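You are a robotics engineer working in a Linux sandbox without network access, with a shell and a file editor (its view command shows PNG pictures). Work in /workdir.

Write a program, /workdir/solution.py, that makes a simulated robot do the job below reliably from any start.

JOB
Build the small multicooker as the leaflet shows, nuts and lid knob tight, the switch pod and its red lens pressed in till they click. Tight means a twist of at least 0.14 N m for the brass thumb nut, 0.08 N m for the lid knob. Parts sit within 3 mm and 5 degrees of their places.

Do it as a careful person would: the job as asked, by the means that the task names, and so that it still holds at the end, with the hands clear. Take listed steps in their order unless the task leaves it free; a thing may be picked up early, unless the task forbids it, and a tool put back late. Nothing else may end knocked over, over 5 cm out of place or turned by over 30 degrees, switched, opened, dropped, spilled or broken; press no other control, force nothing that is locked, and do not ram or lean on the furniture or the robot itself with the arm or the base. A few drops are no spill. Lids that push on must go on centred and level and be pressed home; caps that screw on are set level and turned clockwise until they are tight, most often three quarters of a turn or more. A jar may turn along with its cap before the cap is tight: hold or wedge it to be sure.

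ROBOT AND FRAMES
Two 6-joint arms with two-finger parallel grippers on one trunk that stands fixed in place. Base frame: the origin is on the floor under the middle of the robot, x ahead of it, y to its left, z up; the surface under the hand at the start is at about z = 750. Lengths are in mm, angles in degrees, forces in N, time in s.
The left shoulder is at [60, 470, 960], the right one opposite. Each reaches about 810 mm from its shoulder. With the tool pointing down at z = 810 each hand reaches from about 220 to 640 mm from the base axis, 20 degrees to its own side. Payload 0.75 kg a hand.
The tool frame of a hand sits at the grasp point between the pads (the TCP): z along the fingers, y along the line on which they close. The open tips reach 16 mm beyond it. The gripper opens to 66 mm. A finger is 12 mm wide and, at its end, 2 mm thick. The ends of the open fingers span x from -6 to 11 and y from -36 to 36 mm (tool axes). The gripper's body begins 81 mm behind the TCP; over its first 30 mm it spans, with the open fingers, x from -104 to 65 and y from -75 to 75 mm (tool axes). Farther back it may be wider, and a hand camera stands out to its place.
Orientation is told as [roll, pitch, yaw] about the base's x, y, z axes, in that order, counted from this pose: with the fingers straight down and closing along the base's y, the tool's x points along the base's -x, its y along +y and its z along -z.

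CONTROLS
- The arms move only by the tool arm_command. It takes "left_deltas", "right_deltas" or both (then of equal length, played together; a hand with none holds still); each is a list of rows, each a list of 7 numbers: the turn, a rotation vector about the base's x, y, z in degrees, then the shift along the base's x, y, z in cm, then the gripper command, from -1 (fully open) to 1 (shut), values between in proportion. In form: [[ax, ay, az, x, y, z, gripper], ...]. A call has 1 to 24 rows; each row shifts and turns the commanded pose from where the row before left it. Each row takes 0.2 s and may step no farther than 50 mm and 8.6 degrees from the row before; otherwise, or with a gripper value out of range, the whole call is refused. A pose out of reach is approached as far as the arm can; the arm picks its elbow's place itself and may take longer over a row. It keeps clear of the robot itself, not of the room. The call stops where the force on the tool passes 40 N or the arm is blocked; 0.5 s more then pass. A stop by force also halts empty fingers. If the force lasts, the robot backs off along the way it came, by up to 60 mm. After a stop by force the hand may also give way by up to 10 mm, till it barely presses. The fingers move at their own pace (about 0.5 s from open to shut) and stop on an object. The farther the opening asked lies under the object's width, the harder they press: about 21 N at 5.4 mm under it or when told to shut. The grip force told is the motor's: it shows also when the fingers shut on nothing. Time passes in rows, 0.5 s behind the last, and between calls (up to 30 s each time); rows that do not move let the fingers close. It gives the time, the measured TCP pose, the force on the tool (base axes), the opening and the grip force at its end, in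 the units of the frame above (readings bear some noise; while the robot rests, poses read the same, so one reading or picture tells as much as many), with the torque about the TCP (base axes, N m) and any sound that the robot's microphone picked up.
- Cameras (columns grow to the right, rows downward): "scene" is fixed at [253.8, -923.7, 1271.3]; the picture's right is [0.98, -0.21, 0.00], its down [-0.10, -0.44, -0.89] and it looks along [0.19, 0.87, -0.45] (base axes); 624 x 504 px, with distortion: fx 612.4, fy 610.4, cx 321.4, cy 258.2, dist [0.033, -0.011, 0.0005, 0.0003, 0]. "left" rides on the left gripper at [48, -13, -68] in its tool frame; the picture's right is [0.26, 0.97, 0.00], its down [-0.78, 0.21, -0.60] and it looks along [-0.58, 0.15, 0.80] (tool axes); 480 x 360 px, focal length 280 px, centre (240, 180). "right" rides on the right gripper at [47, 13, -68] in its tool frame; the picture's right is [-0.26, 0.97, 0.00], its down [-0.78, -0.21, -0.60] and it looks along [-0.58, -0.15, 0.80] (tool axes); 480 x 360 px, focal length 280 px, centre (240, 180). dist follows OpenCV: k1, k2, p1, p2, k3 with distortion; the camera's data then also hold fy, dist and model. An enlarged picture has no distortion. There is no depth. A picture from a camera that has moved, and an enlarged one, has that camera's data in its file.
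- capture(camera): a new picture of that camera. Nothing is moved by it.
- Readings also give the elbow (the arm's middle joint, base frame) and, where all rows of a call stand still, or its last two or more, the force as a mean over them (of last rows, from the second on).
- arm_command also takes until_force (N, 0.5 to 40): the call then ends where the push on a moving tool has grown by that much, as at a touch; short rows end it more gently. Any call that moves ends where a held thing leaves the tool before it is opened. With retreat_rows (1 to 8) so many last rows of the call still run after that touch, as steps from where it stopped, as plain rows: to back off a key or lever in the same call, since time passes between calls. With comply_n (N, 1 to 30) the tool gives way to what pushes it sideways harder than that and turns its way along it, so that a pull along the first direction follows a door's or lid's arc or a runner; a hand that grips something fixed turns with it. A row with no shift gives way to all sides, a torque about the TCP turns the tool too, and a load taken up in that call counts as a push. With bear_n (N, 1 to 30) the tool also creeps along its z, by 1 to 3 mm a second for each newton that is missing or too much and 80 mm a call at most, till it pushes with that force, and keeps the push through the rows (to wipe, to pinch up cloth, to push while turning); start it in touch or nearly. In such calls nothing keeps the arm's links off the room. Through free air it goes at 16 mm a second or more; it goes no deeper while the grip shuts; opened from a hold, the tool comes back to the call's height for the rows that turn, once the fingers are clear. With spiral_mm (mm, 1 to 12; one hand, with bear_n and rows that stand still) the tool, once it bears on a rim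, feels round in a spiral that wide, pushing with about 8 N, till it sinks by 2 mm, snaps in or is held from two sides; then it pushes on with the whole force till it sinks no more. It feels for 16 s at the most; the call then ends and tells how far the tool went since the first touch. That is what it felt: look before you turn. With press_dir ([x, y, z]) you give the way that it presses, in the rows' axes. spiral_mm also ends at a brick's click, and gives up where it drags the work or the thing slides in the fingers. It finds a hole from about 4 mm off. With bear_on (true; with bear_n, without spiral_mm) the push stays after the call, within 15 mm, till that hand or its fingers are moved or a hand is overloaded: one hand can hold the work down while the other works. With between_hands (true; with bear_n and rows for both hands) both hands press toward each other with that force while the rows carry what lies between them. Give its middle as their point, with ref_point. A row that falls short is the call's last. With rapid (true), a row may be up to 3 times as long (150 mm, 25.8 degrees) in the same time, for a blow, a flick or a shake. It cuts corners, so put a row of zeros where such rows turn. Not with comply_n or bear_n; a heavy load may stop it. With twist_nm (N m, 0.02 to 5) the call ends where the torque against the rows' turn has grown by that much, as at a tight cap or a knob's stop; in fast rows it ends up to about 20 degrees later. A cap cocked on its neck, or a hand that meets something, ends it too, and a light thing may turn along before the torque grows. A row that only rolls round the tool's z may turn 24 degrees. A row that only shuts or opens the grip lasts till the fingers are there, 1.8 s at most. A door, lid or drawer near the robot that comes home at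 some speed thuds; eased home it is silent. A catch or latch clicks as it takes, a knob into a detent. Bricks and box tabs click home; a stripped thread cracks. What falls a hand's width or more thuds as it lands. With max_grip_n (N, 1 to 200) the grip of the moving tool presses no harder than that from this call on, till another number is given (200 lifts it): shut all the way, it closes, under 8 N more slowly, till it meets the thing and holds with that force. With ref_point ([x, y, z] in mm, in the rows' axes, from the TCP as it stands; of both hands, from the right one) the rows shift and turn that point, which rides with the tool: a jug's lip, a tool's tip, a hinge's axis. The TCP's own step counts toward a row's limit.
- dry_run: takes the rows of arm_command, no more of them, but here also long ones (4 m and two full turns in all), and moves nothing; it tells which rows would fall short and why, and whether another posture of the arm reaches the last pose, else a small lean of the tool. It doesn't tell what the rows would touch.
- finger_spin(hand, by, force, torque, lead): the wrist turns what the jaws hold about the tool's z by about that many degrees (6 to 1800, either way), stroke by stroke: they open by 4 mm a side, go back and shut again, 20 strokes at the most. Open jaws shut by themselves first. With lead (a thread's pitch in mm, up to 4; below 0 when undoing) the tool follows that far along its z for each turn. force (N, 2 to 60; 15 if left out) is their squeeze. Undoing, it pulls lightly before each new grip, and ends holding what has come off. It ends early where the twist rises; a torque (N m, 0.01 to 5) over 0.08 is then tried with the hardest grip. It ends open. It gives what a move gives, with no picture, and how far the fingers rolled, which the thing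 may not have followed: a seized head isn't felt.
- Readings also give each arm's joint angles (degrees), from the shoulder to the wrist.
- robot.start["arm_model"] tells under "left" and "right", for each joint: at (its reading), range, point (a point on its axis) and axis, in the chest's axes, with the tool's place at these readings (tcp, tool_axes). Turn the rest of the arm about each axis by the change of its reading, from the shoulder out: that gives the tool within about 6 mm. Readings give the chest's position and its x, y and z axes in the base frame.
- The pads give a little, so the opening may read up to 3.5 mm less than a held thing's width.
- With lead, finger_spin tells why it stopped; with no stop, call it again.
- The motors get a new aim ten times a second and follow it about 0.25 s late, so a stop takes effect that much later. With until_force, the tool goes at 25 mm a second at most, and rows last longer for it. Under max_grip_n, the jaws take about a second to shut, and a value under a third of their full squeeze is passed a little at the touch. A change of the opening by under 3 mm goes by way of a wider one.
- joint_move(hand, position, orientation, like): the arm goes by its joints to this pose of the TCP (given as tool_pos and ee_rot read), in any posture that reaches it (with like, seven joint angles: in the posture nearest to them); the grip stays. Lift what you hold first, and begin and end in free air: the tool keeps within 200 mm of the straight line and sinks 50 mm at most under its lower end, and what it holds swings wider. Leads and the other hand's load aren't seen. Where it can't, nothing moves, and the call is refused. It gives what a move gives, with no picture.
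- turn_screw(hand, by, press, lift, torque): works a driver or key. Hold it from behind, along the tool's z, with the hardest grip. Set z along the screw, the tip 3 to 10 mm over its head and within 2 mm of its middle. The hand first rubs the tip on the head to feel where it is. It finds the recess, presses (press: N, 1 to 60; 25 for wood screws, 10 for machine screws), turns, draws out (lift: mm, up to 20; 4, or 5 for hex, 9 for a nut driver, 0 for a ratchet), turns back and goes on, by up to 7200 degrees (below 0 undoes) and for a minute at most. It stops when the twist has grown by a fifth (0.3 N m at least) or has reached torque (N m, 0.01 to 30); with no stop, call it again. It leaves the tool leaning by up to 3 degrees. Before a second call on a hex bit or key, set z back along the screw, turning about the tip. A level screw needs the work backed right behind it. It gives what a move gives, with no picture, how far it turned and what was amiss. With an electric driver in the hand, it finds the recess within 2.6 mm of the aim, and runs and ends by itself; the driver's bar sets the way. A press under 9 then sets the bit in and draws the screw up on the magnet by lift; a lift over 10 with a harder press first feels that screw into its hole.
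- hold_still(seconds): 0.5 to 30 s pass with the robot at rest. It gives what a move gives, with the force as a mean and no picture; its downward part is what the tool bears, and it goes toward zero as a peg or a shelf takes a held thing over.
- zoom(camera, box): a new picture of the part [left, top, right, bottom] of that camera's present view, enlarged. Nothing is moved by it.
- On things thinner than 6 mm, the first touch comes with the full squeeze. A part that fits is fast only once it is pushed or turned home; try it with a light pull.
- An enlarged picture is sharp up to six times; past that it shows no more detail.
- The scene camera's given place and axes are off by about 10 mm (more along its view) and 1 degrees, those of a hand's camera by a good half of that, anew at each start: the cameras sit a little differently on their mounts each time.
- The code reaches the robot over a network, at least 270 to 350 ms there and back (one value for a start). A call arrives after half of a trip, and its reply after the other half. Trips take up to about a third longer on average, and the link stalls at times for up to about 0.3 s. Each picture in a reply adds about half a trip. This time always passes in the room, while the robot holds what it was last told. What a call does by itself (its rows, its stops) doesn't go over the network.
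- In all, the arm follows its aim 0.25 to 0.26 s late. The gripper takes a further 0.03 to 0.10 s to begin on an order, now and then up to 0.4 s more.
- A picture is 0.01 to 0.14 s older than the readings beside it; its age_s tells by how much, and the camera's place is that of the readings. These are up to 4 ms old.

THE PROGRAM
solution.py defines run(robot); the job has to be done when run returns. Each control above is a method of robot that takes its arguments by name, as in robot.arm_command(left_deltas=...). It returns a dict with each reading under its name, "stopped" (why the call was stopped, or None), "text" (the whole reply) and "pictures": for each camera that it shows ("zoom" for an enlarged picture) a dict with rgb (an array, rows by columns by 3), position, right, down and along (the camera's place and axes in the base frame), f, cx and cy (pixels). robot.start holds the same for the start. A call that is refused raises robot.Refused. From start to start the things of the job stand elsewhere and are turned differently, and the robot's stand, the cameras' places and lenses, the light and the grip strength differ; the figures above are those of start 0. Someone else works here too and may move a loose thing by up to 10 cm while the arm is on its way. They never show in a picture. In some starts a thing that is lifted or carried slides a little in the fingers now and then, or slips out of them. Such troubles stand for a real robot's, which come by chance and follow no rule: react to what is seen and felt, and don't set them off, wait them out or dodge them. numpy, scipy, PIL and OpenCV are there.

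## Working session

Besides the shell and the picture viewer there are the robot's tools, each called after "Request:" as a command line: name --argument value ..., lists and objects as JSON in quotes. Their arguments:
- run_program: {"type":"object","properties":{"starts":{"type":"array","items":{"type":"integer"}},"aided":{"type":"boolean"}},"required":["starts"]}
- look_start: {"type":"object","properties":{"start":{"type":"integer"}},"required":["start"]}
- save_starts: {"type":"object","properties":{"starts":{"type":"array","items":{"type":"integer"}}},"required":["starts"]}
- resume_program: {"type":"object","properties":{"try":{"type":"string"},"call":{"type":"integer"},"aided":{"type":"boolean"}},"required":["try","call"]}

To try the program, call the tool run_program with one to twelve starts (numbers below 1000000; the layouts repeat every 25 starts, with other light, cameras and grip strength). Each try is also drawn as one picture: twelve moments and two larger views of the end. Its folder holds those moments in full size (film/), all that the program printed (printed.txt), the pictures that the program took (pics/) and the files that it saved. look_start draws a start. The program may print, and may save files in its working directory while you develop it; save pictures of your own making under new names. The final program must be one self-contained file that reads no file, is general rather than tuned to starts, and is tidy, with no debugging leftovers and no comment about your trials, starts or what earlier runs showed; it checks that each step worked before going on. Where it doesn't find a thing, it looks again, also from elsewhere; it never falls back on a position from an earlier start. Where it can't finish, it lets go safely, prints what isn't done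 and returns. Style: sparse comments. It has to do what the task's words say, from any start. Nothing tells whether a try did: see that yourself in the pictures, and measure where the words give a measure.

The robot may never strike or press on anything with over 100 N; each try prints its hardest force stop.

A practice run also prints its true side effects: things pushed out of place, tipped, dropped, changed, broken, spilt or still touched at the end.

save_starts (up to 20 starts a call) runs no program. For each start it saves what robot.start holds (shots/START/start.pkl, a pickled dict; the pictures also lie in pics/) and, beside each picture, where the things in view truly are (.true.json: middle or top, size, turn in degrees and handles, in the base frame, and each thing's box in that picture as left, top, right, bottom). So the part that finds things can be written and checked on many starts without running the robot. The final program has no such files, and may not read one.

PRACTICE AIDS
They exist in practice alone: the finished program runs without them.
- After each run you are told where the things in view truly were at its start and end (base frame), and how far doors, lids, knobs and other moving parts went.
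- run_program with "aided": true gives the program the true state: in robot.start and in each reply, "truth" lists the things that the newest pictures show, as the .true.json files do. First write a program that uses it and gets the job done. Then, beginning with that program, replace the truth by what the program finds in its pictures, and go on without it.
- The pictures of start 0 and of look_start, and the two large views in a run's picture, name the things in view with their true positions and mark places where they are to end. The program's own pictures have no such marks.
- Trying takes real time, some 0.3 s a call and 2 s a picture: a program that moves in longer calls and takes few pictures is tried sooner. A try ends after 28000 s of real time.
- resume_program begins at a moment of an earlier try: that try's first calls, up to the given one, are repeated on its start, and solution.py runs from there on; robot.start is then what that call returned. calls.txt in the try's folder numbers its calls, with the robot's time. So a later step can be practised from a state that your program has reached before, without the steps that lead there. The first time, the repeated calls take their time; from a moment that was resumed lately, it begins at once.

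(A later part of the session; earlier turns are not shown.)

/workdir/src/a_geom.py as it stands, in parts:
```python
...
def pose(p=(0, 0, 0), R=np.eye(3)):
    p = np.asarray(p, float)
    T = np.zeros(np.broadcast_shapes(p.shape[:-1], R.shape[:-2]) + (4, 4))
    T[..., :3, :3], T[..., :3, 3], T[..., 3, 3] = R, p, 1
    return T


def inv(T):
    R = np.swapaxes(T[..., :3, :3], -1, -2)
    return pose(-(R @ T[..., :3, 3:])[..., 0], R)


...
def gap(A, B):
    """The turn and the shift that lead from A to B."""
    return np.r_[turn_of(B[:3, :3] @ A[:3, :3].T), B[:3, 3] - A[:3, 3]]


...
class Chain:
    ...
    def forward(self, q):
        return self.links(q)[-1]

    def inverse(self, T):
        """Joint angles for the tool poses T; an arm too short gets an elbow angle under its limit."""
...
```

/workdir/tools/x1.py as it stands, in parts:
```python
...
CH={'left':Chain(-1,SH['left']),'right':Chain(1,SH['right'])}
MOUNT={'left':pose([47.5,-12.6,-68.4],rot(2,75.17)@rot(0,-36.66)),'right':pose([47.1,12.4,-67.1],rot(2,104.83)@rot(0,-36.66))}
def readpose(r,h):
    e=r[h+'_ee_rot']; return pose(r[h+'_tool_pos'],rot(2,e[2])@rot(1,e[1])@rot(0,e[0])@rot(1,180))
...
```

Request:
run_program --starts '[1,3,4,5,6,7,8,9,10,11,0,2]'

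```text
start 1: the program ran to its end; ended at 81 s after 51 calls; force stops 0; side effects: none; picture: runs/008_start1/film.png
truly, at the start (base frame, mm): ceramic spacer middle [293.0, -115.0, 757.0], turned 77.0 degrees; ceramic spacer middle [298.0, 87.0, 757.0], turned -76.0 degrees; ceramic spacer middle [418.0, 103.0, 769.0], turned -144.0 degrees; coil spring middle [299.0, 162.0, 761.0], turned 85.0 degrees; heating plate middle [457.0, 385.0, 769.0], turned -115.0 degrees; round thermostat middle [496.0, 135.0, 774.0], turned 164.0 degrees; cooker shell middle [649.0, 217.0, 806.0], turned 94.0 degrees; small black pot middle [590.0, -225.0, 800.0], turned -90.0 degrees; steel lid middle [410.0, -397.0, 782.0], turned 14.0 degrees; drip cup middle [719.0, -365.0, 768.0], turned -57.0 degrees; paddle holder middle [652.0, -449.0, 785.0], turned -15.0 degrees; rice paddle middle [643.0, -21.0, 829.0], turned -90.0 degrees; brass thumb nut middle [344.0, 104.0, 771.0], turned -52.0 degrees; brass thumb nut middle [327.0, 18.0, 771.0], turned 28.0 degrees; brass thumb nut middle [545.0, -403.0, 771.0], turned -168.0 degrees; switch pod middle [698.0, -121.0, 773.0], turned 89.0 degrees
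truly, at the end (base frame, mm): ceramic spacer middle [293.0, -115.0, 757.0], turned 77.0 degrees; ceramic spacer middle [298.0, 87.0, 757.0], turned -76.0 degrees; ceramic spacer middle [418.0, 103.0, 769.0], turned -144.0 degrees; coil spring middle [299.0, 162.0, 761.0], turned 85.0 degrees; heating plate middle [457.0, 385.0, 769.0], turned -115.0 degrees; round thermostat middle [496.0, 135.0, 774.0], turned 164.0 degrees; cooker shell middle [649.0, 217.0, 806.0], turned 94.0 degrees; small black pot middle [590.0, -225.0, 800.0], turned -90.0 degrees; steel lid middle [410.0, -397.0, 782.0], turned 14.0 degrees; drip cup middle [719.0, -365.0, 768.0], turned -57.0 degrees; paddle holder middle [652.0, -449.0, 785.0], turned -15.0 degrees; rice paddle middle [643.0, -21.0, 829.0], turned -90.0 degrees; brass thumb nut middle [344.0, 104.0, 771.0], turned -52.0 degrees; brass thumb nut middle [327.0, 18.0, 771.0], turned 28.0 degrees; brass thumb nut middle [545.0, -403.0, 771.0], turned -168.0 degrees; switch pod middle [698.0, -121.0, 773.0], turned 89.0 degrees
real 85 18:09:40

start 3: the program ran to its end; ended at 79 s after 51 calls; force stops 0; side effects: none; picture: runs/008_start3/film.png
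truly, at the start (base frame, mm): ceramic spacer middle [586.0, 153.0, 769.0], turned 160.0 degrees; ceramic spacer middle [261.0, 159.0, 757.0], turned 101.0 degrees; ceramic spacer middle [350.0, 273.0, 769.0], turned 32.0 degrees; coil spring middle [243.0, 268.0, 758.0], turned -110.0 degrees; heating plate middle [323.0, 394.0, 769.0], turned -69.0 degrees; round thermostat middle [650.0, 148.0, 762.0], turned 7.0 degrees; cooker shell middle [526.0, 322.0, 806.0], turned -99.0 degrees; small black pot middle [588.0, -204.0, 800.0], turned -80.0 degrees; steel lid middle [355.0, -325.0, 782.0], turned -90.0 degrees; drip cup middle [432.0, -180.0, 780.0], turned -164.0 degrees; paddle holder middle [567.0, -48.0, 785.0], turned 175.0 degrees; rice paddle middle [593.0, 29.0, 829.0], turned -90.0 degrees; brass thumb nut middle [257.0, 8.0, 759.0], turned 165.0 degrees; brass thumb nut middle [245.0, -167.0, 760.0], turned 82.0 degrees; brass thumb nut middle [346.0, -199.0, 771.0], turned 57.0 degrees; switch pod middle [610.0, -425.0, 781.0], turned 90.0 degrees
truly, at the end (base frame, mm): ceramic spacer middle [586.0, 153.0, 769.0], turned 160.0 degrees; ceramic spacer middle [261.0, 159.0, 757.0], turned 101.0 degrees; ceramic spacer middle [350.0, 273.0, 769.0], turned 32.0 degrees; coil spring middle [243.0, 268.0, 758.0], turned -110.0 degrees; heating plate middle [323.0, 394.0, 769.0], turned -69.0 degrees; cooker shell middle [526.0, 322.0, 806.0], turned -99.0 degrees; small black pot middle [588.0, -204.0, 800.0], turned -80.0 degrees; steel lid middle [355.0, -325.0, 782.0], turned -90.0 degrees; drip cup middle [432.0, -180.0, 780.0], turned -164.0 degrees; paddle holder middle [567.0, -48.0, 785.0], turned 175.0 degrees; rice paddle middle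 [593.0, 29.0, 829.0], turned -90.0 degrees; brass thumb nut middle [257.0, 8.0, 759.0], turned 165.0 degrees; brass thumb nut middle [245.0, -167.0, 760.0], turned 82.0 degrees; brass thumb nut middle [346.0, -199.0, 771.0], turned 57.0 degrees; switch pod middle [610.0, -425.0, 781.0], turned 90.0 degrees; pilot lens middle [621.0, -322.0, 772.0], turned -108.0 degrees
real 90 18:09:11

start 4: the program ran to its end; ended at 82 s after 51 calls; force stops 0; side effects: none; picture: runs/008_start4/film.png
truly, at the start (base frame, mm): ceramic spacer middle [345.0, -34.0, 769.0], turned -107.0 degrees; ceramic spacer middle [255.0, 99.0, 769.0], turned 63.0 degrees; coil spring middle [368.0, 79.0, 770.0], turned 167.0 degrees; heating plate middle [293.0, 260.0, 769.0], turned -65.0 degrees; round thermostat middle [362.0, 20.0, 774.0], turned -57.0 degrees; cooker shell middle [527.0, 162.0, 806.0], turned -79.0 degrees; small black pot middle [475.0, -353.0, 800.0], turned -79.0 degrees; steel lid middle [293.0, -565.0, 782.0], turned 65.0 degrees; drip cup middle [613.0, -239.0, 768.0], turned 65.0 degrees; paddle holder middle [631.0, -432.0, 773.0], turned -22.0 degrees; rice paddle middle [543.0, -171.0, 829.0], turned -90.0 degrees; brass thumb nut middle [421.0, -501.0, 771.0], turned 149.0 degrees; brass thumb nut middle [314.0, -291.0, 771.0], turned 180.0 degrees; switch pod middle [632.0, -538.0, 773.0], turned 170.0 degrees; pilot lens middle [575.0, -529.0, 772.0], turned 124.0 degrees; lid knob middle [539.0, -98.0, 774.0], turned 5.0 degrees
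truly, at the end (base frame, mm): ceramic spacer middle [345.0, -34.0, 769.0], turned -107.0 degrees; ceramic spacer middle [255.0, 99.0, 769.0], turned 63.0 degrees; heating plate middle [293.0, 260.0, 769.0], turned -65.0 degrees; round thermostat middle [362.0, 20.0, 774.0], turned -57.0 degrees; cooker shell middle [527.0, 162.0, 806.0], turned -79.0 degrees; small black pot middle [475.0, -353.0, 800.0], turned -79.0 degrees; steel lid middle [293.0, -565.0, 782.0], turned 65.0 degrees; drip cup middle [613.0, -239.0, 768.0], turned 65.0 degrees; paddle holder middle [631.0, -432.0, 773.0], turned -22.0 degrees; rice paddle middle [543.0, -171.0, 829.0], turned -90.0 degrees; brass thumb nut middle [421.0, -501.0, 771.0], turned 149.0 degrees; brass thumb nut middle [314.0, -291.0, 771.0], turned 180.0 degrees; switch pod middle [632.0, -538.0, 773.0], turned 170.0 degrees; pilot lens middle [575.0, -529.0, 772.0], turned 124.0 degrees; lid knob middle [539.0, -98.0, 774.0], turned 5.0 degrees; cooker base middle [374.0, -170.0, 785.0], turned -90.0 degrees
real 99 18:08:50

start 5: the program ran to its end; ended at 84 s after 51 calls; force stops 0; side effects: none; picture: runs/008_start5/film.png
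truly, at the start (base frame, mm): ceramic spacer middle [434.0, 323.0, 769.0], turned 23.0 degrees; ceramic spacer middle [331.0, 131.0, 769.0], turned -147.0 degrees; ceramic spacer middle [578.0, 194.0, 769.0], turned 45.0 degrees; coil spring middle [503.0, 206.0, 770.0], turned -47.0 degrees; heating plate middle [398.0, 430.0, 769.0], turned -90.0 degrees; round thermostat middle [697.0, 198.0, 762.0], turned 122.0 degrees; cooker shell middle [637.0, 359.0, 806.0], turned 83.0 degrees; small black pot middle [590.0, -125.0, 800.0], turned -90.0 degrees; steel lid middle [408.0, -372.0, 781.0], turned 95.0 degrees; drip cup middle [711.0, -344.0, 768.0], turned 8.0 degrees; paddle holder middle [408.0, -207.0, 785.0], turned 67.0 degrees; rice paddle middle [643.0, 79.0, 829.0], turned -90.0 degrees; brass thumb nut middle [294.0, -97.0, 759.0], turned 126.0 degrees; brass thumb nut middle [482.0, -171.0, 771.0], turned 47.0 degrees; brass thumb nut middle [540.0, -247.0, 771.0], turned -16.0 degrees; switch pod middle [617.0, -410.0, 773.0], turned -141.0 degrees
truly, at the end (base frame, mm): ceramic spacer middle [434.0, 323.0, 769.0], turned 23.0 degrees; ceramic spacer middle [331.0, 131.0, 769.0], turned -147.0 degrees; ceramic spacer middle [578.0, 194.0, 769.0], turned 45.0 degrees; coil spring middle [503.0, 206.0, 770.0], turned -47.0 degrees; heating plate middle [398.0, 430.0, 769.0], turned -90.0 degrees; round thermostat middle [697.0, 198.0, 762.0], turned 122.0 degrees; cooker shell middle [637.0, 359.0, 806.0], turned 83.0 degrees; small black pot middle [590.0, -125.0, 800.0], turned -90.0 degrees; steel lid middle [408.0, -372.0, 781.0], turned 95.0 degrees; drip cup middle [711.0, -344.0, 768.0], turned 8.0 degrees; paddle holder middle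 [408.0, -207.0, 785.0], turned 67.0 degrees; rice paddle middle [643.0, 79.0, 829.0], turned -90.0 degrees; brass thumb nut middle [294.0, -97.0, 759.0], turned 126.0 degrees; brass thumb nut middle [482.0, -171.0, 771.0], turned 47.0 degrees; brass thumb nut middle [540.0, -247.0, 771.0], turned -16.0 degrees; switch pod middle [617.0, -410.0, 773.0], turned -141.0 degrees
real 98 18:08:46

start 6: the program ran to its end; ended at 81 s after 51 calls; force stops 0; side effects: none; picture: runs/008_start6/film.png
truly, at the start (base frame, mm): ceramic spacer middle [206.0, 71.0, 757.0], turned -167.0 degrees; ceramic spacer middle [452.0, 66.0, 769.0], turned 102.0 degrees; ceramic spacer middle [504.0, -73.0, 769.0], turned -71.0 degrees; coil spring middle [411.0, 50.0, 770.0], turned 14.0 degrees; heating plate middle [263.0, 295.0, 769.0], turned -178.0 degrees; round thermostat middle [244.0, 113.0, 774.0], turned 106.0 degrees; cooker shell middle [509.0, 201.0, 806.0], turned -169.0 degrees; small black pot middle [453.0, -319.0, 800.0], turned -98.0 degrees; steel lid middle [312.0, -530.0, 780.0], turned -165.0 degrees; drip cup middle [319.0, -216.0, 780.0], turned -38.0 degrees; paddle holder middle [609.0, -470.0, 773.0], turned 136.0 degrees; rice paddle middle [543.0, -71.0, 829.0], turned -90.0 degrees; brass thumb nut middle [346.0, -313.0, 771.0], turned 60.0 degrees; brass thumb nut middle [222.0, -314.0, 771.0], turned -72.0 degrees; brass thumb nut middle [489.0, -533.0, 760.0], turned -1.0 degrees; switch pod middle [606.0, -311.0, 779.0], turned 0.0 degrees
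truly, at the end (base frame, mm): ceramic spacer middle [206.0, 71.0, 757.0], turned -167.0 degrees; ceramic spacer middle [452.0, 66.0, 769.0], turned 102.0 degrees; ceramic spacer middle [504.0, -73.0, 769.0], turned -71.0 degrees; coil spring middle [411.0, 50.0, 770.0], turned 14.0 degrees; heating plate middle [263.0, 295.0, 769.0], turned -178.0 degrees; round thermostat middle [244.0, 113.0, 774.0], turned 106.0 degrees; cooker shell middle [509.0, 201.0, 806.0], turned -169.0 degrees; small black pot middle [453.0, -319.0, 800.0], turned -98.0 degrees; steel lid middle [312.0, -530.0, 780.0], turned -165.0 degrees; drip cup middle [319.0, -216.0, 780.0], turned -38.0 degrees; paddle holder middle [609.0, -470.0, 773.0], turned 136.0 degrees; rice paddle middle [543.0, -71.0, 829.0], turned -90.0 degrees; brass thumb nut middle [346.0, -313.0, 771.0], turned 60.0 degrees; brass thumb nut middle [222.0, -314.0, 771.0], turned -72.0 degrees; brass thumb nut middle [489.0, -533.0, 760.0], turned -1.0 degrees; switch pod middle [606.0, -311.0, 779.0], turned 0.0 degrees
real 90 18:09:45

start 7: the program ran to its end; ended at 81 s after 51 calls; force stops 0; side effects: none; picture: runs/008_start7/film.png
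truly, at the start (base frame, mm): ceramic spacer middle [250.0, 291.0, 757.0], turned -32.0 degrees; ceramic spacer middle [614.0, 57.0, 769.0], turned 59.0 degrees; ceramic spacer middle [651.0, 37.0, 757.0], turned -139.0 degrees; coil spring middle [626.0, -58.0, 770.0], turned -92.0 degrees; heating plate middle [370.0, 265.0, 769.0], turned 140.0 degrees; round thermostat middle [387.0, 64.0, 774.0], turned 83.0 degrees; cooker shell middle [587.0, 226.0, 806.0], turned 97.0 degrees; small black pot middle [551.0, -259.0, 800.0], turned 87.0 degrees; steel lid middle [375.0, -523.0, 781.0], turned 137.0 degrees; drip cup middle [637.0, -533.0, 768.0], turned -177.0 degrees; paddle holder middle [524.0, -400.0, 785.0], turned -32.0 degrees; rice paddle middle [593.0, -71.0, 829.0], turned -90.0 degrees; brass thumb nut middle [446.0, -281.0, 771.0], turned -99.0 degrees; brass thumb nut middle [653.0, -316.0, 759.0], turned -94.0 degrees; brass thumb nut middle [250.0, -244.0, 760.0], turned -88.0 degrees; switch pod middle [615.0, -415.0, 785.0], turned -77.0 degrees
truly, at the end (base frame, mm): ceramic spacer middle [250.0, 291.0, 757.0], turned -32.0 degrees; ceramic spacer middle [614.0, 57.0, 769.0], turned 59.0 degrees; ceramic spacer middle [651.0, 37.0, 757.0], turned -139.0 degrees; coil spring middle [626.0, -58.0, 770.0], turned -92.0 degrees; heating plate middle [370.0, 265.0, 769.0], turned 140.0 degrees; round thermostat middle [387.0, 64.0, 774.0], turned 83.0 degrees; cooker shell middle [587.0, 226.0, 806.0], turned 97.0 degrees; small black pot middle [551.0, -259.0, 800.0], turned 87.0 degrees; steel lid middle [375.0, -523.0, 781.0], turned 137.0 degrees; drip cup middle [637.0, -533.0, 768.0], turned -177.0 degrees; paddle holder middle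 [524.0, -400.0, 785.0], turned -32.0 degrees; rice paddle middle [593.0, -71.0, 829.0], turned -90.0 degrees; brass thumb nut middle [446.0, -281.0, 771.0], turned -99.0 degrees; brass thumb nut middle [653.0, -316.0, 759.0], turned -94.0 degrees; brass thumb nut middle [250.0, -244.0, 760.0], turned -88.0 degrees; switch pod middle [615.0, -415.0, 785.0], turned -77.0 degrees
real 96 18:08:45

start 8: the program ran to its end; ended at 85 s after 51 calls; force stops 0; side effects: none; picture: runs/008_start8/film.png
truly, at the start (base frame, mm): ceramic spacer middle [307.0, -158.0, 757.0], turned -90.0 degrees; ceramic spacer middle [303.0, 39.0, 757.0], turned 28.0 degrees; ceramic spacer middle [307.0, -10.0, 757.0], turned 115.0 degrees; coil spring middle [653.0, -49.0, 770.0], turned -1.0 degrees; heating plate middle [361.0, 320.0, 769.0], turned 72.0 degrees; round thermostat middle [545.0, 99.0, 774.0], turned -27.0 degrees; cooker shell middle [621.0, 246.0, 806.0], turned -180.0 degrees; small black pot middle [644.0, -320.0, 800.0], turned -5.0 degrees; steel lid middle [375.0, -517.0, 782.0], turned 20.0 degrees; drip cup middle [518.0, -549.0, 780.0], turned -101.0 degrees; paddle holder middle [703.0, -480.0, 779.0], turned 114.0 degrees; rice paddle middle [643.0, -121.0, 829.0], turned -90.0 degrees; brass thumb nut middle [341.0, -93.0, 771.0], turned -17.0 degrees; brass thumb nut middle [573.0, -450.0, 771.0], turned 36.0 degrees; brass thumb nut middle [455.0, -377.0, 771.0], turned 47.0 degrees; switch pod middle [724.0, -196.0, 773.0], turned 24.0 degrees
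truly, at the end (base frame, mm): ceramic spacer middle [307.0, -158.0, 757.0], turned -90.0 degrees; ceramic spacer middle [303.0, 39.0, 757.0], turned 28.0 degrees; ceramic spacer middle [307.0, -10.0, 757.0], turned 115.0 degrees; coil spring middle [653.0, -49.0, 770.0], turned -1.0 degrees; heating plate middle [361.0, 320.0, 769.0], turned 72.0 degrees; round thermostat middle [545.0, 99.0, 774.0], turned -27.0 degrees; cooker shell middle [621.0, 246.0, 806.0], turned -180.0 degrees; small black pot middle [644.0, -320.0, 800.0], turned -5.0 degrees; steel lid middle [375.0, -517.0, 782.0], turned 20.0 degrees; drip cup middle [518.0, -549.0, 780.0], turned -101.0 degrees; rice paddle middle [643.0, -121.0, 829.0], turned -90.0 degrees; brass thumb nut middle [341.0, -93.0, 771.0], turned -17.0 degrees; brass thumb nut middle [573.0, -450.0, 771.0], turned 36.0 degrees; brass thumb nut middle [455.0, -377.0, 771.0], turned 47.0 degrees; switch pod middle [724.0, -196.0, 773.0], turned 24.0 degrees; pilot lens middle [304.0, -88.0, 760.0], turned -2.0 degrees
real 90 18:09:45

start 9: the program ran to its end; ended at 82 s after 51 calls; force stops 0; side effects: none; picture: runs/008_start9/film.png
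truly, at the start (base frame, mm): ceramic spacer middle [513.0, 270.0, 769.0], turned -113.0 degrees; ceramic spacer middle [352.0, -9.0, 757.0], turned 27.0 degrees; ceramic spacer middle [360.0, -130.0, 757.0], turned 176.0 degrees; coil spring middle [341.0, 296.0, 758.0], turned -162.0 degrees; heating plate middle [423.0, 437.0, 769.0], turned 174.0 degrees; round thermostat middle [665.0, -34.0, 774.0], turned 18.0 degrees; cooker shell middle [702.0, 391.0, 806.0], turned -165.0 degrees; small black pot middle [657.0, -176.0, 800.0], turned -169.0 degrees; steel lid middle [459.0, -361.0, 782.0], turned -87.0 degrees; drip cup middle [645.0, -362.0, 780.0], turned 92.0 degrees; paddle holder middle [695.0, -408.0, 785.0], turned 12.0 degrees; rice paddle middle [693.0, 29.0, 829.0], turned -90.0 degrees; brass thumb nut middle [398.0, -231.0, 771.0], turned 43.0 degrees; brass thumb nut middle [347.0, -176.0, 759.0], turned 176.0 degrees; brass thumb nut middle [354.0, -232.0, 759.0], turned -62.0 degrees; switch pod middle [607.0, -448.0, 773.0], turned -75.0 degrees
truly, at the end (base frame, mm): ceramic spacer middle [513.0, 270.0, 769.0], turned -113.0 degrees; ceramic spacer middle [352.0, -9.0, 757.0], turned 27.0 degrees; ceramic spacer middle [360.0, -130.0, 757.0], turned 176.0 degrees; coil spring middle [341.0, 296.0, 758.0], turned -162.0 degrees; heating plate middle [423.0, 437.0, 769.0], turned 174.0 degrees; round thermostat middle [665.0, -34.0, 774.0], turned 18.0 degrees; cooker shell middle [702.0, 391.0, 806.0], turned -165.0 degrees; small black pot middle [657.0, -176.0, 800.0], turned -169.0 degrees; steel lid middle [459.0, -361.0, 782.0], turned -87.0 degrees; drip cup middle [645.0, -362.0, 780.0], turned 92.0 degrees; paddle holder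 middle [695.0, -408.0, 785.0], turned 12.0 degrees; rice paddle middle [693.0, 29.0, 829.0], turned -90.0 degrees; brass thumb nut middle [398.0, -231.0, 771.0], turned 43.0 degrees; brass thumb nut middle [347.0, -176.0, 759.0], turned 176.0 degrees; brass thumb nut middle [354.0, -232.0, 759.0], turned -62.0 degrees; switch pod middle [607.0, -448.0, 773.0], turned -75.0 degrees
real 92 18:09:11

start 10: the program ran to its end; ended at 86 s after 51 calls; force stops 0; side effects: none; picture: runs/008_start10/film.png
truly, at the start (base frame, mm): ceramic spacer middle [302.0, 94.0, 757.0], turned 77.0 degrees; ceramic spacer middle [287.0, 309.0, 757.0], turned -180.0 degrees; ceramic spacer middle [544.0, 207.0, 769.0], turned -132.0 degrees; coil spring middle [480.0, 203.0, 770.0], turned -78.0 degrees; heating plate middle [460.0, 383.0, 769.0], turned 34.0 degrees; round thermostat middle [335.0, 199.0, 774.0], turned -64.0 degrees; cooker shell middle [652.0, 392.0, 806.0], turned -92.0 degrees; small black pot middle [638.0, -106.0, 800.0], turned 96.0 degrees; steel lid middle [379.0, -300.0, 782.0], turned -27.0 degrees; drip cup middle [435.0, -121.0, 780.0], turned 79.0 degrees; paddle holder middle [652.0, -332.0, 785.0], turned -131.0 degrees; rice paddle middle [643.0, 79.0, 829.0], turned -90.0 degrees; brass thumb nut middle [328.0, -39.0, 771.0], turned 147.0 degrees; brass thumb nut middle [532.0, -32.0, 771.0], turned 29.0 degrees; brass thumb nut middle [327.0, -172.0, 771.0], turned 75.0 degrees; switch pod middle [538.0, -324.0, 785.0], turned -67.0 degrees
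truly, at the end (base frame, mm): ceramic spacer middle [302.0, 94.0, 757.0], turned 77.0 degrees; ceramic spacer middle [287.0, 309.0, 757.0], turned -180.0 degrees; ceramic spacer middle [544.0, 207.0, 769.0], turned -132.0 degrees; coil spring middle [480.0, 203.0, 770.0], turned -78.0 degrees; heating plate middle [460.0, 383.0, 769.0], turned 34.0 degrees; round thermostat middle [335.0, 199.0, 774.0], turned -64.0 degrees; cooker shell middle [652.0, 392.0, 806.0], turned -92.0 degrees; small black pot middle [638.0, -106.0, 800.0], turned 96.0 degrees; steel lid middle [379.0, -300.0, 782.0], turned -27.0 degrees; drip cup middle [435.0, -121.0, 780.0], turned 79.0 degrees; paddle holder middle [652.0, -332.0, 785.0], turned -131.0 degrees; rice paddle middle [643.0, 79.0, 829.0], turned -90.0 degrees; brass thumb nut middle [328.0, -39.0, 771.0], turned 147.0 degrees; brass thumb nut middle [532.0, -32.0, 771.0], turned 29.0 degrees; brass thumb nut middle [327.0, -172.0, 771.0], turned 75.0 degrees; switch pod middle [538.0, -324.0, 785.0], turned -67.0 degrees
real 92 18:09:48

start 11: the program ran to its end; ended at 80 s after 51 calls; force stops 0; side effects: none; picture: runs/008_start11/film.png
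truly, at the start (base frame, mm): ceramic spacer middle [236.0, -43.0, 769.0], turned -152.0 degrees; ceramic spacer middle [196.0, -128.0, 757.0], turned -80.0 degrees; ceramic spacer middle [375.0, -264.0, 769.0], turned 97.0 degrees; coil spring middle [207.0, -90.0, 758.0], turned -161.0 degrees; heating plate middle [281.0, 252.0, 769.0], turned -144.0 degrees; round thermostat middle [632.0, -116.0, 762.0], turned -145.0 degrees; cooker shell middle [519.0, 150.0, 806.0], turned -95.0 degrees; small black pot middle [490.0, -325.0, 800.0], turned -90.0 degrees; steel lid middle [305.0, -475.0, 782.0], turned -90.0 degrees; drip cup middle [472.0, -602.0, 762.0], turned 117.0 degrees; paddle holder middle [411.0, -439.0, 785.0], turned -173.0 degrees; rice paddle middle [543.0, -121.0, 829.0], turned -90.0 degrees; brass thumb nut middle [244.0, -265.0, 771.0], turned -41.0 degrees; brass thumb nut middle [291.0, -6.0, 771.0], turned -97.0 degrees; brass thumb nut middle [489.0, -471.0, 771.0], turned 68.0 degrees; switch pod middle [616.0, -350.0, 773.0], turned 72.0 degrees
truly, at the end (base frame, mm): ceramic spacer middle [236.0, -43.0, 769.0], turned -152.0 degrees; ceramic spacer middle [196.0, -128.0, 757.0], turned -80.0 degrees; ceramic spacer middle [375.0, -264.0, 769.0], turned 97.0 degrees; coil spring middle [207.0, -90.0, 758.0], turned -161.0 degrees; heating plate middle [281.0, 252.0, 769.0], turned -144.0 degrees; round thermostat middle [632.0, -116.0, 762.0], turned -145.0 degrees; cooker shell middle [519.0, 150.0, 806.0], turned -95.0 degrees; small black pot middle [490.0, -325.0, 800.0], turned -90.0 degrees; steel lid middle [305.0, -475.0, 782.0], turned -90.0 degrees; drip cup middle [472.0, -602.0, 762.0], turned 117.0 degrees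; paddle holder middle [411.0, -439.0, 785.0], turned -173.0 degrees; rice paddle middle [543.0, -121.0, 829.0], turned -90.0 degrees; brass thumb nut middle [244.0, -265.0, 771.0], turned -41.0 degrees; brass thumb nut middle [291.0, -6.0, 771.0], turned -97.0 degrees; brass thumb nut middle [489.0, -471.0, 771.0], turned 68.0 degrees; switch pod middle [616.0, -350.0, 773.0], turned 72.0 degrees
real 96 18:08:46

start 0: the program ran to its end; ended at 83 s after 51 calls; force stops 0; side effects: none; picture: runs/008_start0/film.png
truly, at the start (base frame, mm): ceramic spacer middle [336.0, 174.0, 769.0], turned -58.0 degrees; ceramic spacer middle [300.0, 142.0, 769.0], turned -96.0 degrees; ceramic spacer middle [590.0, 161.0, 769.0], turned 115.0 degrees; coil spring middle [495.0, 175.0, 770.0], turned 6.0 degrees; heating plate middle [348.0, 380.0, 769.0], turned -90.0 degrees; round thermostat middle [387.0, 153.0, 774.0], turned 61.0 degrees; cooker shell middle [535.0, 332.0, 806.0], turned -90.0 degrees; small black pot middle [557.0, -160.0, 800.0], turned -166.0 degrees; steel lid middle [337.0, -390.0, 782.0], turned -115.0 degrees; drip cup middle [594.0, -439.0, 768.0], turned -92.0 degrees; paddle holder middle [613.0, -385.0, 785.0], turned -19.0 degrees; rice paddle middle [593.0, 29.0, 829.0], turned -90.0 degrees; brass thumb nut middle [430.0, -95.0, 771.0], turned 12.0 degrees; brass thumb nut middle [288.0, 22.0, 771.0], turned -64.0 degrees; brass thumb nut middle [406.0, -258.0, 771.0], turned 176.0 degrees; switch pod middle [596.0, -304.0, 785.0], turned -12.0 degrees
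truly, at the end (base frame, mm): ceramic spacer middle [336.0, 174.0, 769.0], turned -58.0 degrees; ceramic spacer middle [300.0, 142.0, 769.0], turned -96.0 degrees; coil spring middle [495.0, 175.0, 770.0], turned 6.0 degrees; heating plate middle [348.0, 380.0, 769.0], turned -90.0 degrees; round thermostat middle [387.0, 153.0, 774.0], turned 61.0 degrees; cooker shell middle [535.0, 332.0, 806.0], turned -90.0 degrees; small black pot middle [557.0, -160.0, 800.0], turned -166.0 degrees; steel lid middle [337.0, -390.0, 782.0], turned -115.0 degrees; drip cup middle [594.0, -439.0, 768.0], turned -92.0 degrees; paddle holder middle [613.0, -385.0, 785.0], turned -19.0 degrees; brass thumb nut middle [430.0, -95.0, 771.0], turned 12.0 degrees; brass thumb nut middle [288.0, 22.0, 771.0], turned -64.0 degrees; brass thumb nut middle [406.0, -258.0, 771.0], turned 176.0 degrees; switch pod middle [596.0, -304.0, 785.0], turned -12.0 degrees; pilot lens middle [246.0, 46.0, 760.0], turned 139.0 degrees; lid knob middle [290.0, -157.0, 774.0], turned 53.0 degrees
real 92 18:09:12

start 2: the program ran to its end; ended at 82 s after 51 calls; force stops 0; side effects: none; picture: runs/008_start2/film.png
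truly, at the start (base frame, mm): ceramic spacer middle [358.0, 261.0, 769.0], turned -90.0 degrees; ceramic spacer middle [415.0, 278.0, 769.0], turned 120.0 degrees; ceramic spacer middle [304.0, 196.0, 769.0], turned 47.0 degrees; coil spring middle [475.0, 236.0, 770.0], turned 179.0 degrees; heating plate middle [298.0, 439.0, 769.0], turned -170.0 degrees; round thermostat middle [207.0, 250.0, 762.0], turned 100.0 degrees; cooker shell middle [517.0, 446.0, 806.0], turned -113.0 degrees; small black pot middle [536.0, -100.0, 800.0], turned 6.0 degrees; steel lid middle [305.0, -342.0, 782.0], turned 114.0 degrees; drip cup middle [619.0, -265.0, 768.0], turned 25.0 degrees; paddle holder middle [607.0, -322.0, 779.0], turned -116.0 degrees; rice paddle middle [543.0, 79.0, 829.0], turned -90.0 degrees; brass thumb nut middle [369.0, -98.0, 771.0], turned -170.0 degrees; switch pod middle [452.0, -244.0, 785.0], turned -112.0 degrees; pilot lens middle [398.0, -63.0, 772.0], turned 176.0 degrees; lid knob middle [498.0, -331.0, 774.0], turned 67.0 degrees
truly, at the end (base frame, mm): ceramic spacer middle [358.0, 261.0, 769.0], turned -90.0 degrees; ceramic spacer middle [415.0, 278.0, 769.0], turned 120.0 degrees; ceramic spacer middle [304.0, 196.0, 769.0], turned 47.0 degrees; coil spring middle [475.0, 236.0, 770.0], turned 179.0 degrees; heating plate middle [298.0, 439.0, 769.0], turned -170.0 degrees; round thermostat middle [207.0, 250.0, 762.0], turned 100.0 degrees; cooker shell middle [517.0, 446.0, 806.0], turned -113.0 degrees; small black pot middle [536.0, -100.0, 800.0], turned 6.0 degrees; steel lid middle [305.0, -342.0, 782.0], turned 114.0 degrees; drip cup middle [619.0, -265.0, 768.0], turned 25.0 degrees; paddle holder middle [607.0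, -322.0, 779.0], turned -116.0 degrees; rice paddle middle [543.0, 79.0, 829.0], turned -90.0 degrees; brass thumb nut middle [369.0, -98.0, 771.0], turned -170.0 degrees; switch pod middle [452.0, -244.0, 785.0], turned -112.0 degrees; pilot lens middle [398.0, -63.0, 772.0], turned 176.0 degrees; lid knob middle [498.0, -331.0, 774.0], turned 67.0 degrees
real 97 18:09:19
```

```bash
cd /workdir; tail -qn1 runs/0{08,09,1?}_start*/printed.txt
```

```text
real 92 18:09:12
real 85 18:09:40
real 92 18:09:48
real 96 18:08:46
real 97 18:09:19
real 90 18:09:11
real 99 18:08:50
real 98 18:08:46
real 90 18:09:45
real 96 18:08:45
real 90 18:09:45
real 92 18:09:11tail: cannot open 'runs/009_start*/printed.txt' for reading: No such file or directory
tail: cannot open 'runs/01?_start*/printed.txt' for reading: No such file or directory
```

```bash
cd /workdir
cat src/a_geom.py tools/x1.py > tmp/x1all.py; cat > tmp/d.py <<'E'
from x1all import *
np.set_printoptions(suppress=True,precision=2,linewidth=200)
for s in(0,9):
  L=pickle.load(open(f'runs/008_start{s}/log.pkl','rb'))
  h='left'
  for i,e in enumerate(L[:22]):
    if e['kind']=='pic' and e['h']==h:
        p=e['pic']; C=pose(p['position'],np.array([p['right'],p['down'],p['along']]).T)@inv(MOUNT[h])
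        a=readpose(L[i-1]['rd'],h); b=readpose(L[i+2]['rd'],h); f=CH[h].forward(np.array(L[i+2]['rd'][h+'_joint angles'])[[0,1,3,4,5,6]])
        print('move->pic',gap(a,C),'pic->still',gap(C,b),'fk',gap(b,f)[3:])
  prev=None
  for e in L[29:]:
    q=CH[h].inverse(readpose(e['rd'],h)); qc=CH[h].inverse(e['cmd'][h])
    if prev is not None: print(e['kind'][:4],'dcmd',qc-prev[1],'dq',q-prev[0],'off',qc-q,e['rd'][h+'_contact_force'])
    prev=(q,qc)
E
python3 tmp/d.py
```

```text
move->pic [-0.02  0.    0.06 -0.39  0.29  0.32] pic->still [ 0.04  0.09 -0.06  0.09 -0.29 -0.42] fk [ 0.14 -0.06  0.09]
move->pic [ 0.01  0.    0.06 -0.24 -0.13  0.36] pic->still [-0.01 -0.   -0.06  0.54 -0.17 -0.06] fk [ 0.52 -0.18 -0.04]
move->pic [-0.08 -0.05  0.04 -0.41 -0.17  0.18] pic->still [ 0.03 -0.04 -0.04  0.51 -0.03 -0.08] fk [ 0.01 -0.74 -0.25]
move->pic [ 0.01 -0.05  0.05 -0.43 -0.16  0.01] pic->still [-0.01  0.05 -0.05  0.23  0.16  0.29] fk [ 0.16 -0.58 -0.19]
move->pic [ 0.04 -0.04  0.09  0.22  0.24  0.09] pic->still [-0.04  0.04 -0.09 -0.22 -0.44 -0.09] fk [0.95 0.18 0.35]
stil dcmd [0. 0. 0. 0. 0. 0.] dq [-0.01 -0.06  0.06 -0.01  0.11 -0.31] off [ 0.65 -0.65  0.1  -0.93 -0.26  0.62] [4.2, -2.6, -1.1]
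move dcmd [ 0.1   0.06 -0.2  -0.05  0.13  0.27] dq [ 0.01  0.01 -0.01 -0.    0.1   0.01] off [ 0.74 -0.6  -0.09 -0.97 -0.23  0.89] [4.1, -2.2, -1.4]
stil dcmd [0. 0. 0. 0. 0. 0.] dq [ 0.01 -0.02  0.01  0.    0.01  0.01] off [ 0.73 -0.58 -0.11 -0.97 -0.24  0.88] [2.5, -1.8, -0.8]
move dcmd [-0.15 -0.35  0.75  0.55 -0.72 -0.79] dq [-0.03 -0.03  0.31  0.32 -0.67 -0.24] off [ 0.61 -0.9   0.33 -0.74 -0.29  0.33] [5.3, -1.6, 0.1]
move dcmd [ 0.55  0.1  -0.39 -0.89  0.88  0.76] dq [ 0.24 -0.15  0.2  -0.33  0.45 -0.05] off [ 0.92 -0.64 -0.26 -1.31  0.14  1.13] [4.5, -2.6, -1.3]
move dcmd [-0.47  0.86 -2.12  0.65  0.78  0.11] dq [ 0.08  0.04 -1.27  0.11  0.83  0.26] off [ 0.37  0.18 -1.11 -0.77  0.1   0.98] [-3.3, 1.7, -1.2]
stil dcmd [0. 0. 0. 0. 0. 0.] dq [-0.   -0.   -0.07  0.   -0.02 -0.  ] off [ 0.37  0.18 -1.04 -0.77  0.12  0.98] [-3.3, 1.4, -0.6]
move dcmd [ 0.84 -0.74  1.3  -1.18  1.7   1.13] dq [ 0.52 -0.03  0.21 -1.14  1.91  1.14] off [ 0.69 -0.52  0.06 -0.81 -0.09  0.97] [4.0, -1.6, 0.6]
move dcmd [-0.72 -2.58  5.42  0.41 -7.33  2.33] dq [-0.03 -2.26  5.13  0.25 -7.07  2.39] off [ 0.   -0.84  0.35 -0.65 -0.35  0.92] [4.2, -3.2, -0.2]
move dcmd [ 0.22  2.33 -4.54  0.2   4.66 -2.89] dq [ 0.    0.93 -3.3   0.38  4.19 -2.4 ] off [ 0.22  0.56 -0.89 -0.83  0.13  0.43] [-5.0, 2.6, -0.4]
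stil dcmd [0. 0. 0. 0. 0. 0.] dq [-0.01  0.   -0.02  0.   -0.08 -0.01] off [ 0.24  0.56 -0.87 -0.83  0.2   0.44] [-3.4, 2.2, 0.1]
move dcmd [-0.52  0.57 -1.12  0.68  0.54 -1.03] dq [-0.5   0.56 -1.05  0.52  0.61 -1.14] off [ 0.21  0.57 -0.94 -0.67  0.13  0.55] [-4.5, 2.6, -0.9]
move dcmd [ 0.25 -0.82  1.49 -0.48 -0.76 -0.09] dq [-0.01  0.04  0.35 -0.31 -0.4  -0.03] off [ 0.48 -0.29  0.2  -0.84 -0.23  0.49] [2.9, -2.2, 0.7]
move dcmd [-0.57  0.36 -0.38  1.25 -0.25 -0.91] dq [-0.11 -0.    0.12  1.05 -0.28 -0.64] off [ 0.02  0.07 -0.29 -0.65 -0.19  0.22] [-0.4, -0.5, 0.5]
stil dcmd [0. 0. 0. 0. 0. 0.] dq [-0.06  0.   -0.02  0.1   0.03 -0.09] off [ 0.08  0.06 -0.27 -0.75 -0.21  0.32] [-0.5, -0.4, 0.0]
move dcmd [ 0.85  0.05  0.5  -1.27  0.38  1.57] dq [ 0.23 -0.03  0.09 -1.05  0.1   0.95] off [ 0.7   0.14  0.14 -0.97  0.07  0.93] [2.7, -1.0, 0.8]
move dcmd [-1.84  0.91 -3.25  0.45  3.12 -2.01] dq [-1.15  0.44 -2.17  0.14  3.05 -1.35] off [ 0.02  0.61 -0.94 -0.66  0.13  0.26] [-5.3, 1.7, -1.1]
move dcmd [ 3.01 -0.98  0.32 -1.25 -1.   -0.45] dq [ 2.36  0.1  -0.21 -0.9  -0.92 -0.51] off [ 0.66 -0.47 -0.41 -1.02  0.06  0.33] [2.3, -1.0, -0.4]
stil dcmd [0. 0. 0. 0. 0. 0.] dq [ 0.02  0.   -0.06 -0.    0.06 -0.08] off [ 0.64 -0.47 -0.34 -1.02 -0.    0.4 ] [1.0, -0.3, -0.6]
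move dcmd [-1.37 -0.39  3.27  0.86 -2.55  1.91] dq [-0.93 -0.16  2.91  0.64 -2.54  1.07] off [ 0.2  -0.7   0.01 -0.8  -0.02  1.24] [4.9, -2.8, -0.4]
move->pic [ 0.05  0.01  0.05  0.08 -0.12  0.38] pic->still [-0.04  0.09 -0.05 -0.28  0.22 -0.48] fk [ 0.46 -0.12  0.57]
move->pic [ 0.01  0.04  0.05 -0.14 -0.36  0.18] pic->still [-0.01 -0.04 -0.05  0.34  0.06  0.12] fk [ 0.5  -0.   -0.57]
move->pic [ 0.03  0.03  0.05 -0.18 -0.09  0.32] pic->still [-0.03 -0.03 -0.05  0.28 -0.11 -0.22] fk [-0.22 -0.19 -0.48]
move->pic [ 0.04  0.05  0.05 -0.5  -0.23  0.16] pic->still [-0.04 -0.05 -0.05  0.3   0.33  0.34] fk [-0.09 -0.11 -0.55]
move->pic [ 0.03 -0.05  0.11  0.24 -0.17  0.17] pic->still [-0.03  0.05 -0.11 -0.24 -0.03 -0.27] fk [ 0.03 -0.75 -0.62]
stil dcmd [0. 0. 0. 0. 0. 0.] dq [ 0.03 -0.09  0.09 -0.11  0.01 -0.04] off [ 0.68 -1.02  0.85 -1.34 -0.95  0.56] [2.9, -1.8, -1.5]
move dcmd [ 0.1   0.06 -0.2  -0.05  0.13  0.27] dq [-0.01 -0.03  0.04 -0.   -0.01 -0.01] off [ 0.78 -0.94  0.61 -1.39 -0.8   0.84] [4.6, -1.9, -0.9]
stil dcmd [0. 0. 0. 0. 0. 0.] dq [ 0.01 -0.06  0.09 -0.   -0.03 -0.09] off [ 0.77 -0.88  0.52 -1.38 -0.77  0.93] [3.7, -1.2, -0.5]
move dcmd [-0.15 -0.35  0.75  0.55 -0.72 -0.79] dq [ 0.02 -0.19  0.47  0.11 -0.37 -0.02] off [ 0.6  -1.03  0.8  -0.94 -1.12  0.15] [5.3, -4.2, 0.1]
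move dcmd [ 0.55  0.1  -0.39 -0.89  0.88  0.76] dq [ 0.1  -0.04  0.02 -0.33  0.42 -0.1 ] off [ 1.05 -0.89  0.39 -1.51 -0.65  1.01] [2.8, -0.7, -1.3]
move dcmd [-0.47  0.86 -2.12  0.65  0.78  0.11] dq [ 0.14 -0.02 -1.09  0.01  0.81  0.26] off [ 0.44 -0.01 -0.64 -0.86 -0.68  0.86] [-2.9, 1.4, -0.8]
stil dcmd [0. 0. 0. 0. 0. 0.] dq [ 0.01  0.   -0.09  0.   -0.02  0.01] off [ 0.43 -0.02 -0.55 -0.87 -0.67  0.85] [-2.6, 2.0, -0.9]
move dcmd [ 0.84 -0.74  1.3  -1.18  1.7   1.13] dq [ 0.24 -0.04  0.51 -0.63  1.31  0.62] off [ 1.03 -0.72  0.24 -1.41 -0.28  1.36] [5.3, -1.9, 0.3]
move dcmd [-0.72 -2.58  5.42  0.41 -7.33  2.33] dq [-0.11 -2.62  5.42  0.31 -6.83  2.22] off [ 0.43 -0.68  0.23 -1.32 -0.78  1.48] [4.9, -2.6, -0.5]
move dcmd [ 0.22  2.33 -4.54  0.2   4.66 -2.89] dq [-0.03  1.01 -3.5   0.02  4.52 -1.98] off [ 0.68  0.64 -0.81 -1.14 -0.65  0.57] [-4.3, 3.1, -0.2]
stil dcmd [0. 0. 0. 0. 0. 0.] dq [-0.    0.01 -0.04 -0.   -0.07 -0.2 ] off [ 0.68  0.63 -0.76 -1.14 -0.58  0.77] [-3.1, 1.2, 0.4]
move dcmd [-0.52  0.57 -1.12  0.68  0.54 -1.03] dq [ 0.02  0.55 -0.95  0.51  0.32 -0.72] off [ 0.14  0.65 -0.93 -0.98 -0.36  0.46] [-4.1, 2.1, -0.7]
move dcmd [ 0.25 -0.82  1.49 -0.48 -0.76 -0.09] dq [-0.08  0.07  0.19 -0.   -0.25 -0.58] off [ 0.47 -0.24  0.37 -1.45 -0.87  0.95] [4.2, -2.1, 0.1]
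move dcmd [-0.57  0.36 -0.38  1.25 -0.25 -0.91] dq [-0.36 -0.02  0.15  0.83 -0.09 -0.51] off [ 0.26  0.14 -0.16 -1.04 -1.02  0.55] [-2.6, 1.0, 0.3]
stil dcmd [0. 0. 0. 0. 0. 0.] dq [-0.09  0.05 -0.07  0.1   0.03 -0.12] off [ 0.35  0.09 -0.08 -1.14 -1.05  0.67] [-1.6, 0.2, 0.6]
move dcmd [ 0.85  0.05  0.5  -1.27  0.38  1.57] dq [ 0.11 -0.08  0.13 -0.94  0.2   1.09] off [ 1.09  0.22  0.29 -1.48 -0.87  1.15] [0.2, 1.4, 0.8]
move dcmd [-1.84  0.91 -3.25  0.45  3.12 -2.01] dq [-0.91  0.68 -2.28  0.02  2.64 -1.46] off [ 0.16  0.45 -0.68 -1.05 -0.39  0.59] [-4.4, 3.0, -0.5]
move dcmd [ 3.01 -0.98  0.32 -1.25 -1.   -0.45] dq [ 2.16  0.04 -0.21 -0.51 -0.33 -0.72] off [ 1.01 -0.57 -0.15 -1.79 -1.05  0.86] [-0.5, 0.7, -0.9]
stil dcmd [0. 0. 0. 0. 0. 0.] dq [ 0.03 -0.07  0.04 -0.3  -0.09  0.01] off [ 0.97 -0.5  -0.19 -1.48 -0.96  0.85] [-0.9, 1.1, -1.1]
move dcmd [-1.37 -0.39  3.27  0.86 -2.55  1.91] dq [-0.86  0.01  2.45  0.66 -2.35  1.23] off [ 0.46 -0.89  0.62 -1.29 -1.16  1.54] [5.4, -2.9, -0.2]
```

```bash
cd /workdir; cat > tmp/d.py <<'E'
from x1all import *
np.set_printoptions(suppress=True,precision=2,linewidth=200)
allr=[]
for s in range(12):
  L=pickle.load(open(f'runs/008_start{s}/log.pkl','rb'))
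  for h in CH:
    E=L[29:]; q=np.array([CH[h].inverse(readpose(e['rd'],h)) for e in E]); qc=np.array([CH[h].inverse(e['cmd'][h]) for e in E])
    dq=np.diff(q,axis=0); off=(qc-q)[1:]
    b=[];c=[];sd=[]
    for j in range(6):
        u=off[dq[:,j]>0.3,j]; d=off[dq[:,j]<-0.3,j]
        b.append((u.mean()-d.mean())/2); c.append((u.mean()+d.mean())/2); sd.append(np.r_[u-u.mean(),d-d.mean()].std())
    T=E[-1]['cmd'][h]; g=gap(T,CH[h].forward(CH[h].inverse(T)-np.array(c)))
    if s<5: print(s,h,'b',np.array(b),'c->pose',g,'rot0',L[0]['rd'][h+'_ee_rot'])
    allr.append(np.r_[b,sd])
allr=np.array(allr); print(np.nanmean(allr,0),np.nanstd(allr,0))
E
python3 tmp/d.py 2>/dev/null
```

```text
0 left b [0.27 0.71 0.6  0.13 0.13 0.31] c->pose [-0.45  0.88 -0.03 -1.69  1.3  -2.87] rot0 [0.6, 1.0, -0.2]
```

```bash
cd /workdir; python3 tmp/d.py 2>&1 | tail -5; python3 - <<'E'
import pickle
L=pickle.load(open('/workdir/runs/008_start0/log.pkl','rb'))
for e in L[28:32]: print(e['kind'],e['rd']['right_tool_pos'],e['rd']['right_ee_rot'],e.get('cmd',{}).get('right'))
E
```

```text
    u, s, vh = gufunc(a, signature=signature)
               ~~~~~~^^^^^^^^^^^^^^^^^^^^^^^^
    raise LinAlgError("SVD did not converge")
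numpy.linalg.LinAlgError: SVD did not converge
still [614.3, -225.0, 955.6] [9.7, 25.8, 156.6] [[ 8.14321378e-01 -4.49327796e-01  3.67403354e-01  6.11869893e+02]
 [-3.49175226e-01 -8.84892738e-01 -3.08288019e-01 -2.23267303e+02]
 [ 4.63634937e-01  1.22757375e-01 -8.77481209e-01  9.57761614e+02]
 [ 0.00000000e+00  0.00000000e+00  0.00000000e+00  1.00000000e+00]]
move [449.8, -248.6, 925.3] [0.8, 1.2, 31.0] [[-8.66025404e-01 -5.00000000e-01  1.17450690e-16  4.50000000e+02]
 [-5.00000000e-01  8.66025404e-01  5.87100784e-17 -2.50000000e+02]
 [-1.45870754e-16 -1.45770154e-18 -1.00000000e+00  9.30000000e+02]
 [ 0.00000000e+00  0.00000000e+00  0.00000000e+00  1.00000000e+00]]
still [449.3, -248.8, 925.3] [0.9, 0.8, 30.7] [[-8.66025404e-01 -5.00000000e-01  1.17450690e-16  4.50000000e+02]
 [-5.00000000e-01  8.66025404e-01  5.87100784e-17 -2.50000000e+02]
 [-1.45870754e-16 -1.45770154e-18 -1.00000000e+00  9.30000000e+02]
 [ 0.00000000e+00  0.00000000e+00  0.00000000e+00  1.00000000e+00]]
move [448.0, -249.3, 925.5] [1.2, 0.9, 30.4] [[-8.67555102e-01 -4.97323980e-01 -4.12364418e-03  4.48101868e+02]
 [-4.97340518e-01  8.67536722e-01  5.69606225e-03 -2.50934912e+02]
 [ 7.44624411e-04  6.99250320e-03 -9.99975275e-01  9.30061989e+02]
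 [ 0.00000000e+00  0.00000000e+00  0.00000000e+00  1.00000000e+00]]
```

```bash
cd /workdir; sed -i 's/u=off\[dq\[:,j\]>0.3,j\]; d=off\[dq\[:,j\]<-0.3,j\]/u=off[dq[:,j]>0.2,j]; d=off[dq[:,j]<-0.2,j]/; s/np.array(c)))/np.nan_to_num(c)))/' tmp/d.py; python3 tmp/d.py 2>/dev/null
```

```text
0 left b [0.3  0.71 0.49 0.13 0.13 0.31] c->pose [-0.45  0.87  0.01 -1.55  1.54 -2.85] rot0 [0.6, 1.0, -0.2]
0 right b [0.35 0.52 0.37 0.1  0.11 0.25] c->pose [ 0.49  1.01 -0.12 -1.08 -1.16 -1.6 ] rot0 [-0.9, 0.8, 0.3]
1 left b [0.33 0.66 0.54 0.08 0.09 0.33] c->pose [-0.69  1.29  0.11 -1.43  1.26 -0.06] rot0 [1.1, 0.8, -0.3]
1 right b [0.28 0.72 0.46 0.13 0.06 0.29] c->pose [ 0.38  0.98 -0.01 -0.94 -1.89 -2.69] rot0 [-0.8, 0.9, 0.2]
2 left b [0.26 0.74 0.51 0.13 0.19 0.34] c->pose [-0.52  1.11 -0.01 -1.51  1.35 -2.7 ] rot0 [0.9, 0.8, -0.2]
2 right b [0.21 0.69 0.45 0.14 0.11 0.31] c->pose [ 0.52  1.18 -0.02 -1.89 -1.31 -0.79] rot0 [-1.0, 0.8, 0.2]
3 left b [0.31 0.68 0.54 0.08 0.13 0.25] c->pose [-0.56  1.28  0.09 -1.88  1.79 -2.58] rot0 [1.0, 0.9, -0.2]
3 right b [0.19 0.73 0.48 0.14 0.13 0.3 ] c->pose [ 0.56  1.32 -0.   -2.81 -2.45 -2.19] rot0 [-1.0, 0.6, 0.3]
4 left b [0.38 0.71 0.49 0.09 0.08 0.3 ] c->pose [ 0.17  0.42 -0.12 -1.72  1.74 -4.06] rot0 [-0.1, 1.2, 0.1]
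4 right b [0.27 0.65 0.44 0.17 0.06 0.47] c->pose [-0.22  0.43  0.04 -0.8  -2.12 -4.54] rot0 [0.0, 1.0, 0.1]
[0.29 0.67 0.46 0.12 0.11 0.31 0.07 0.08 0.19 0.12 0.18 0.16] [0.05 0.05 0.06 0.04 0.05 0.06 0.05 0.04 0.05 0.03 0.03 0.04]
```

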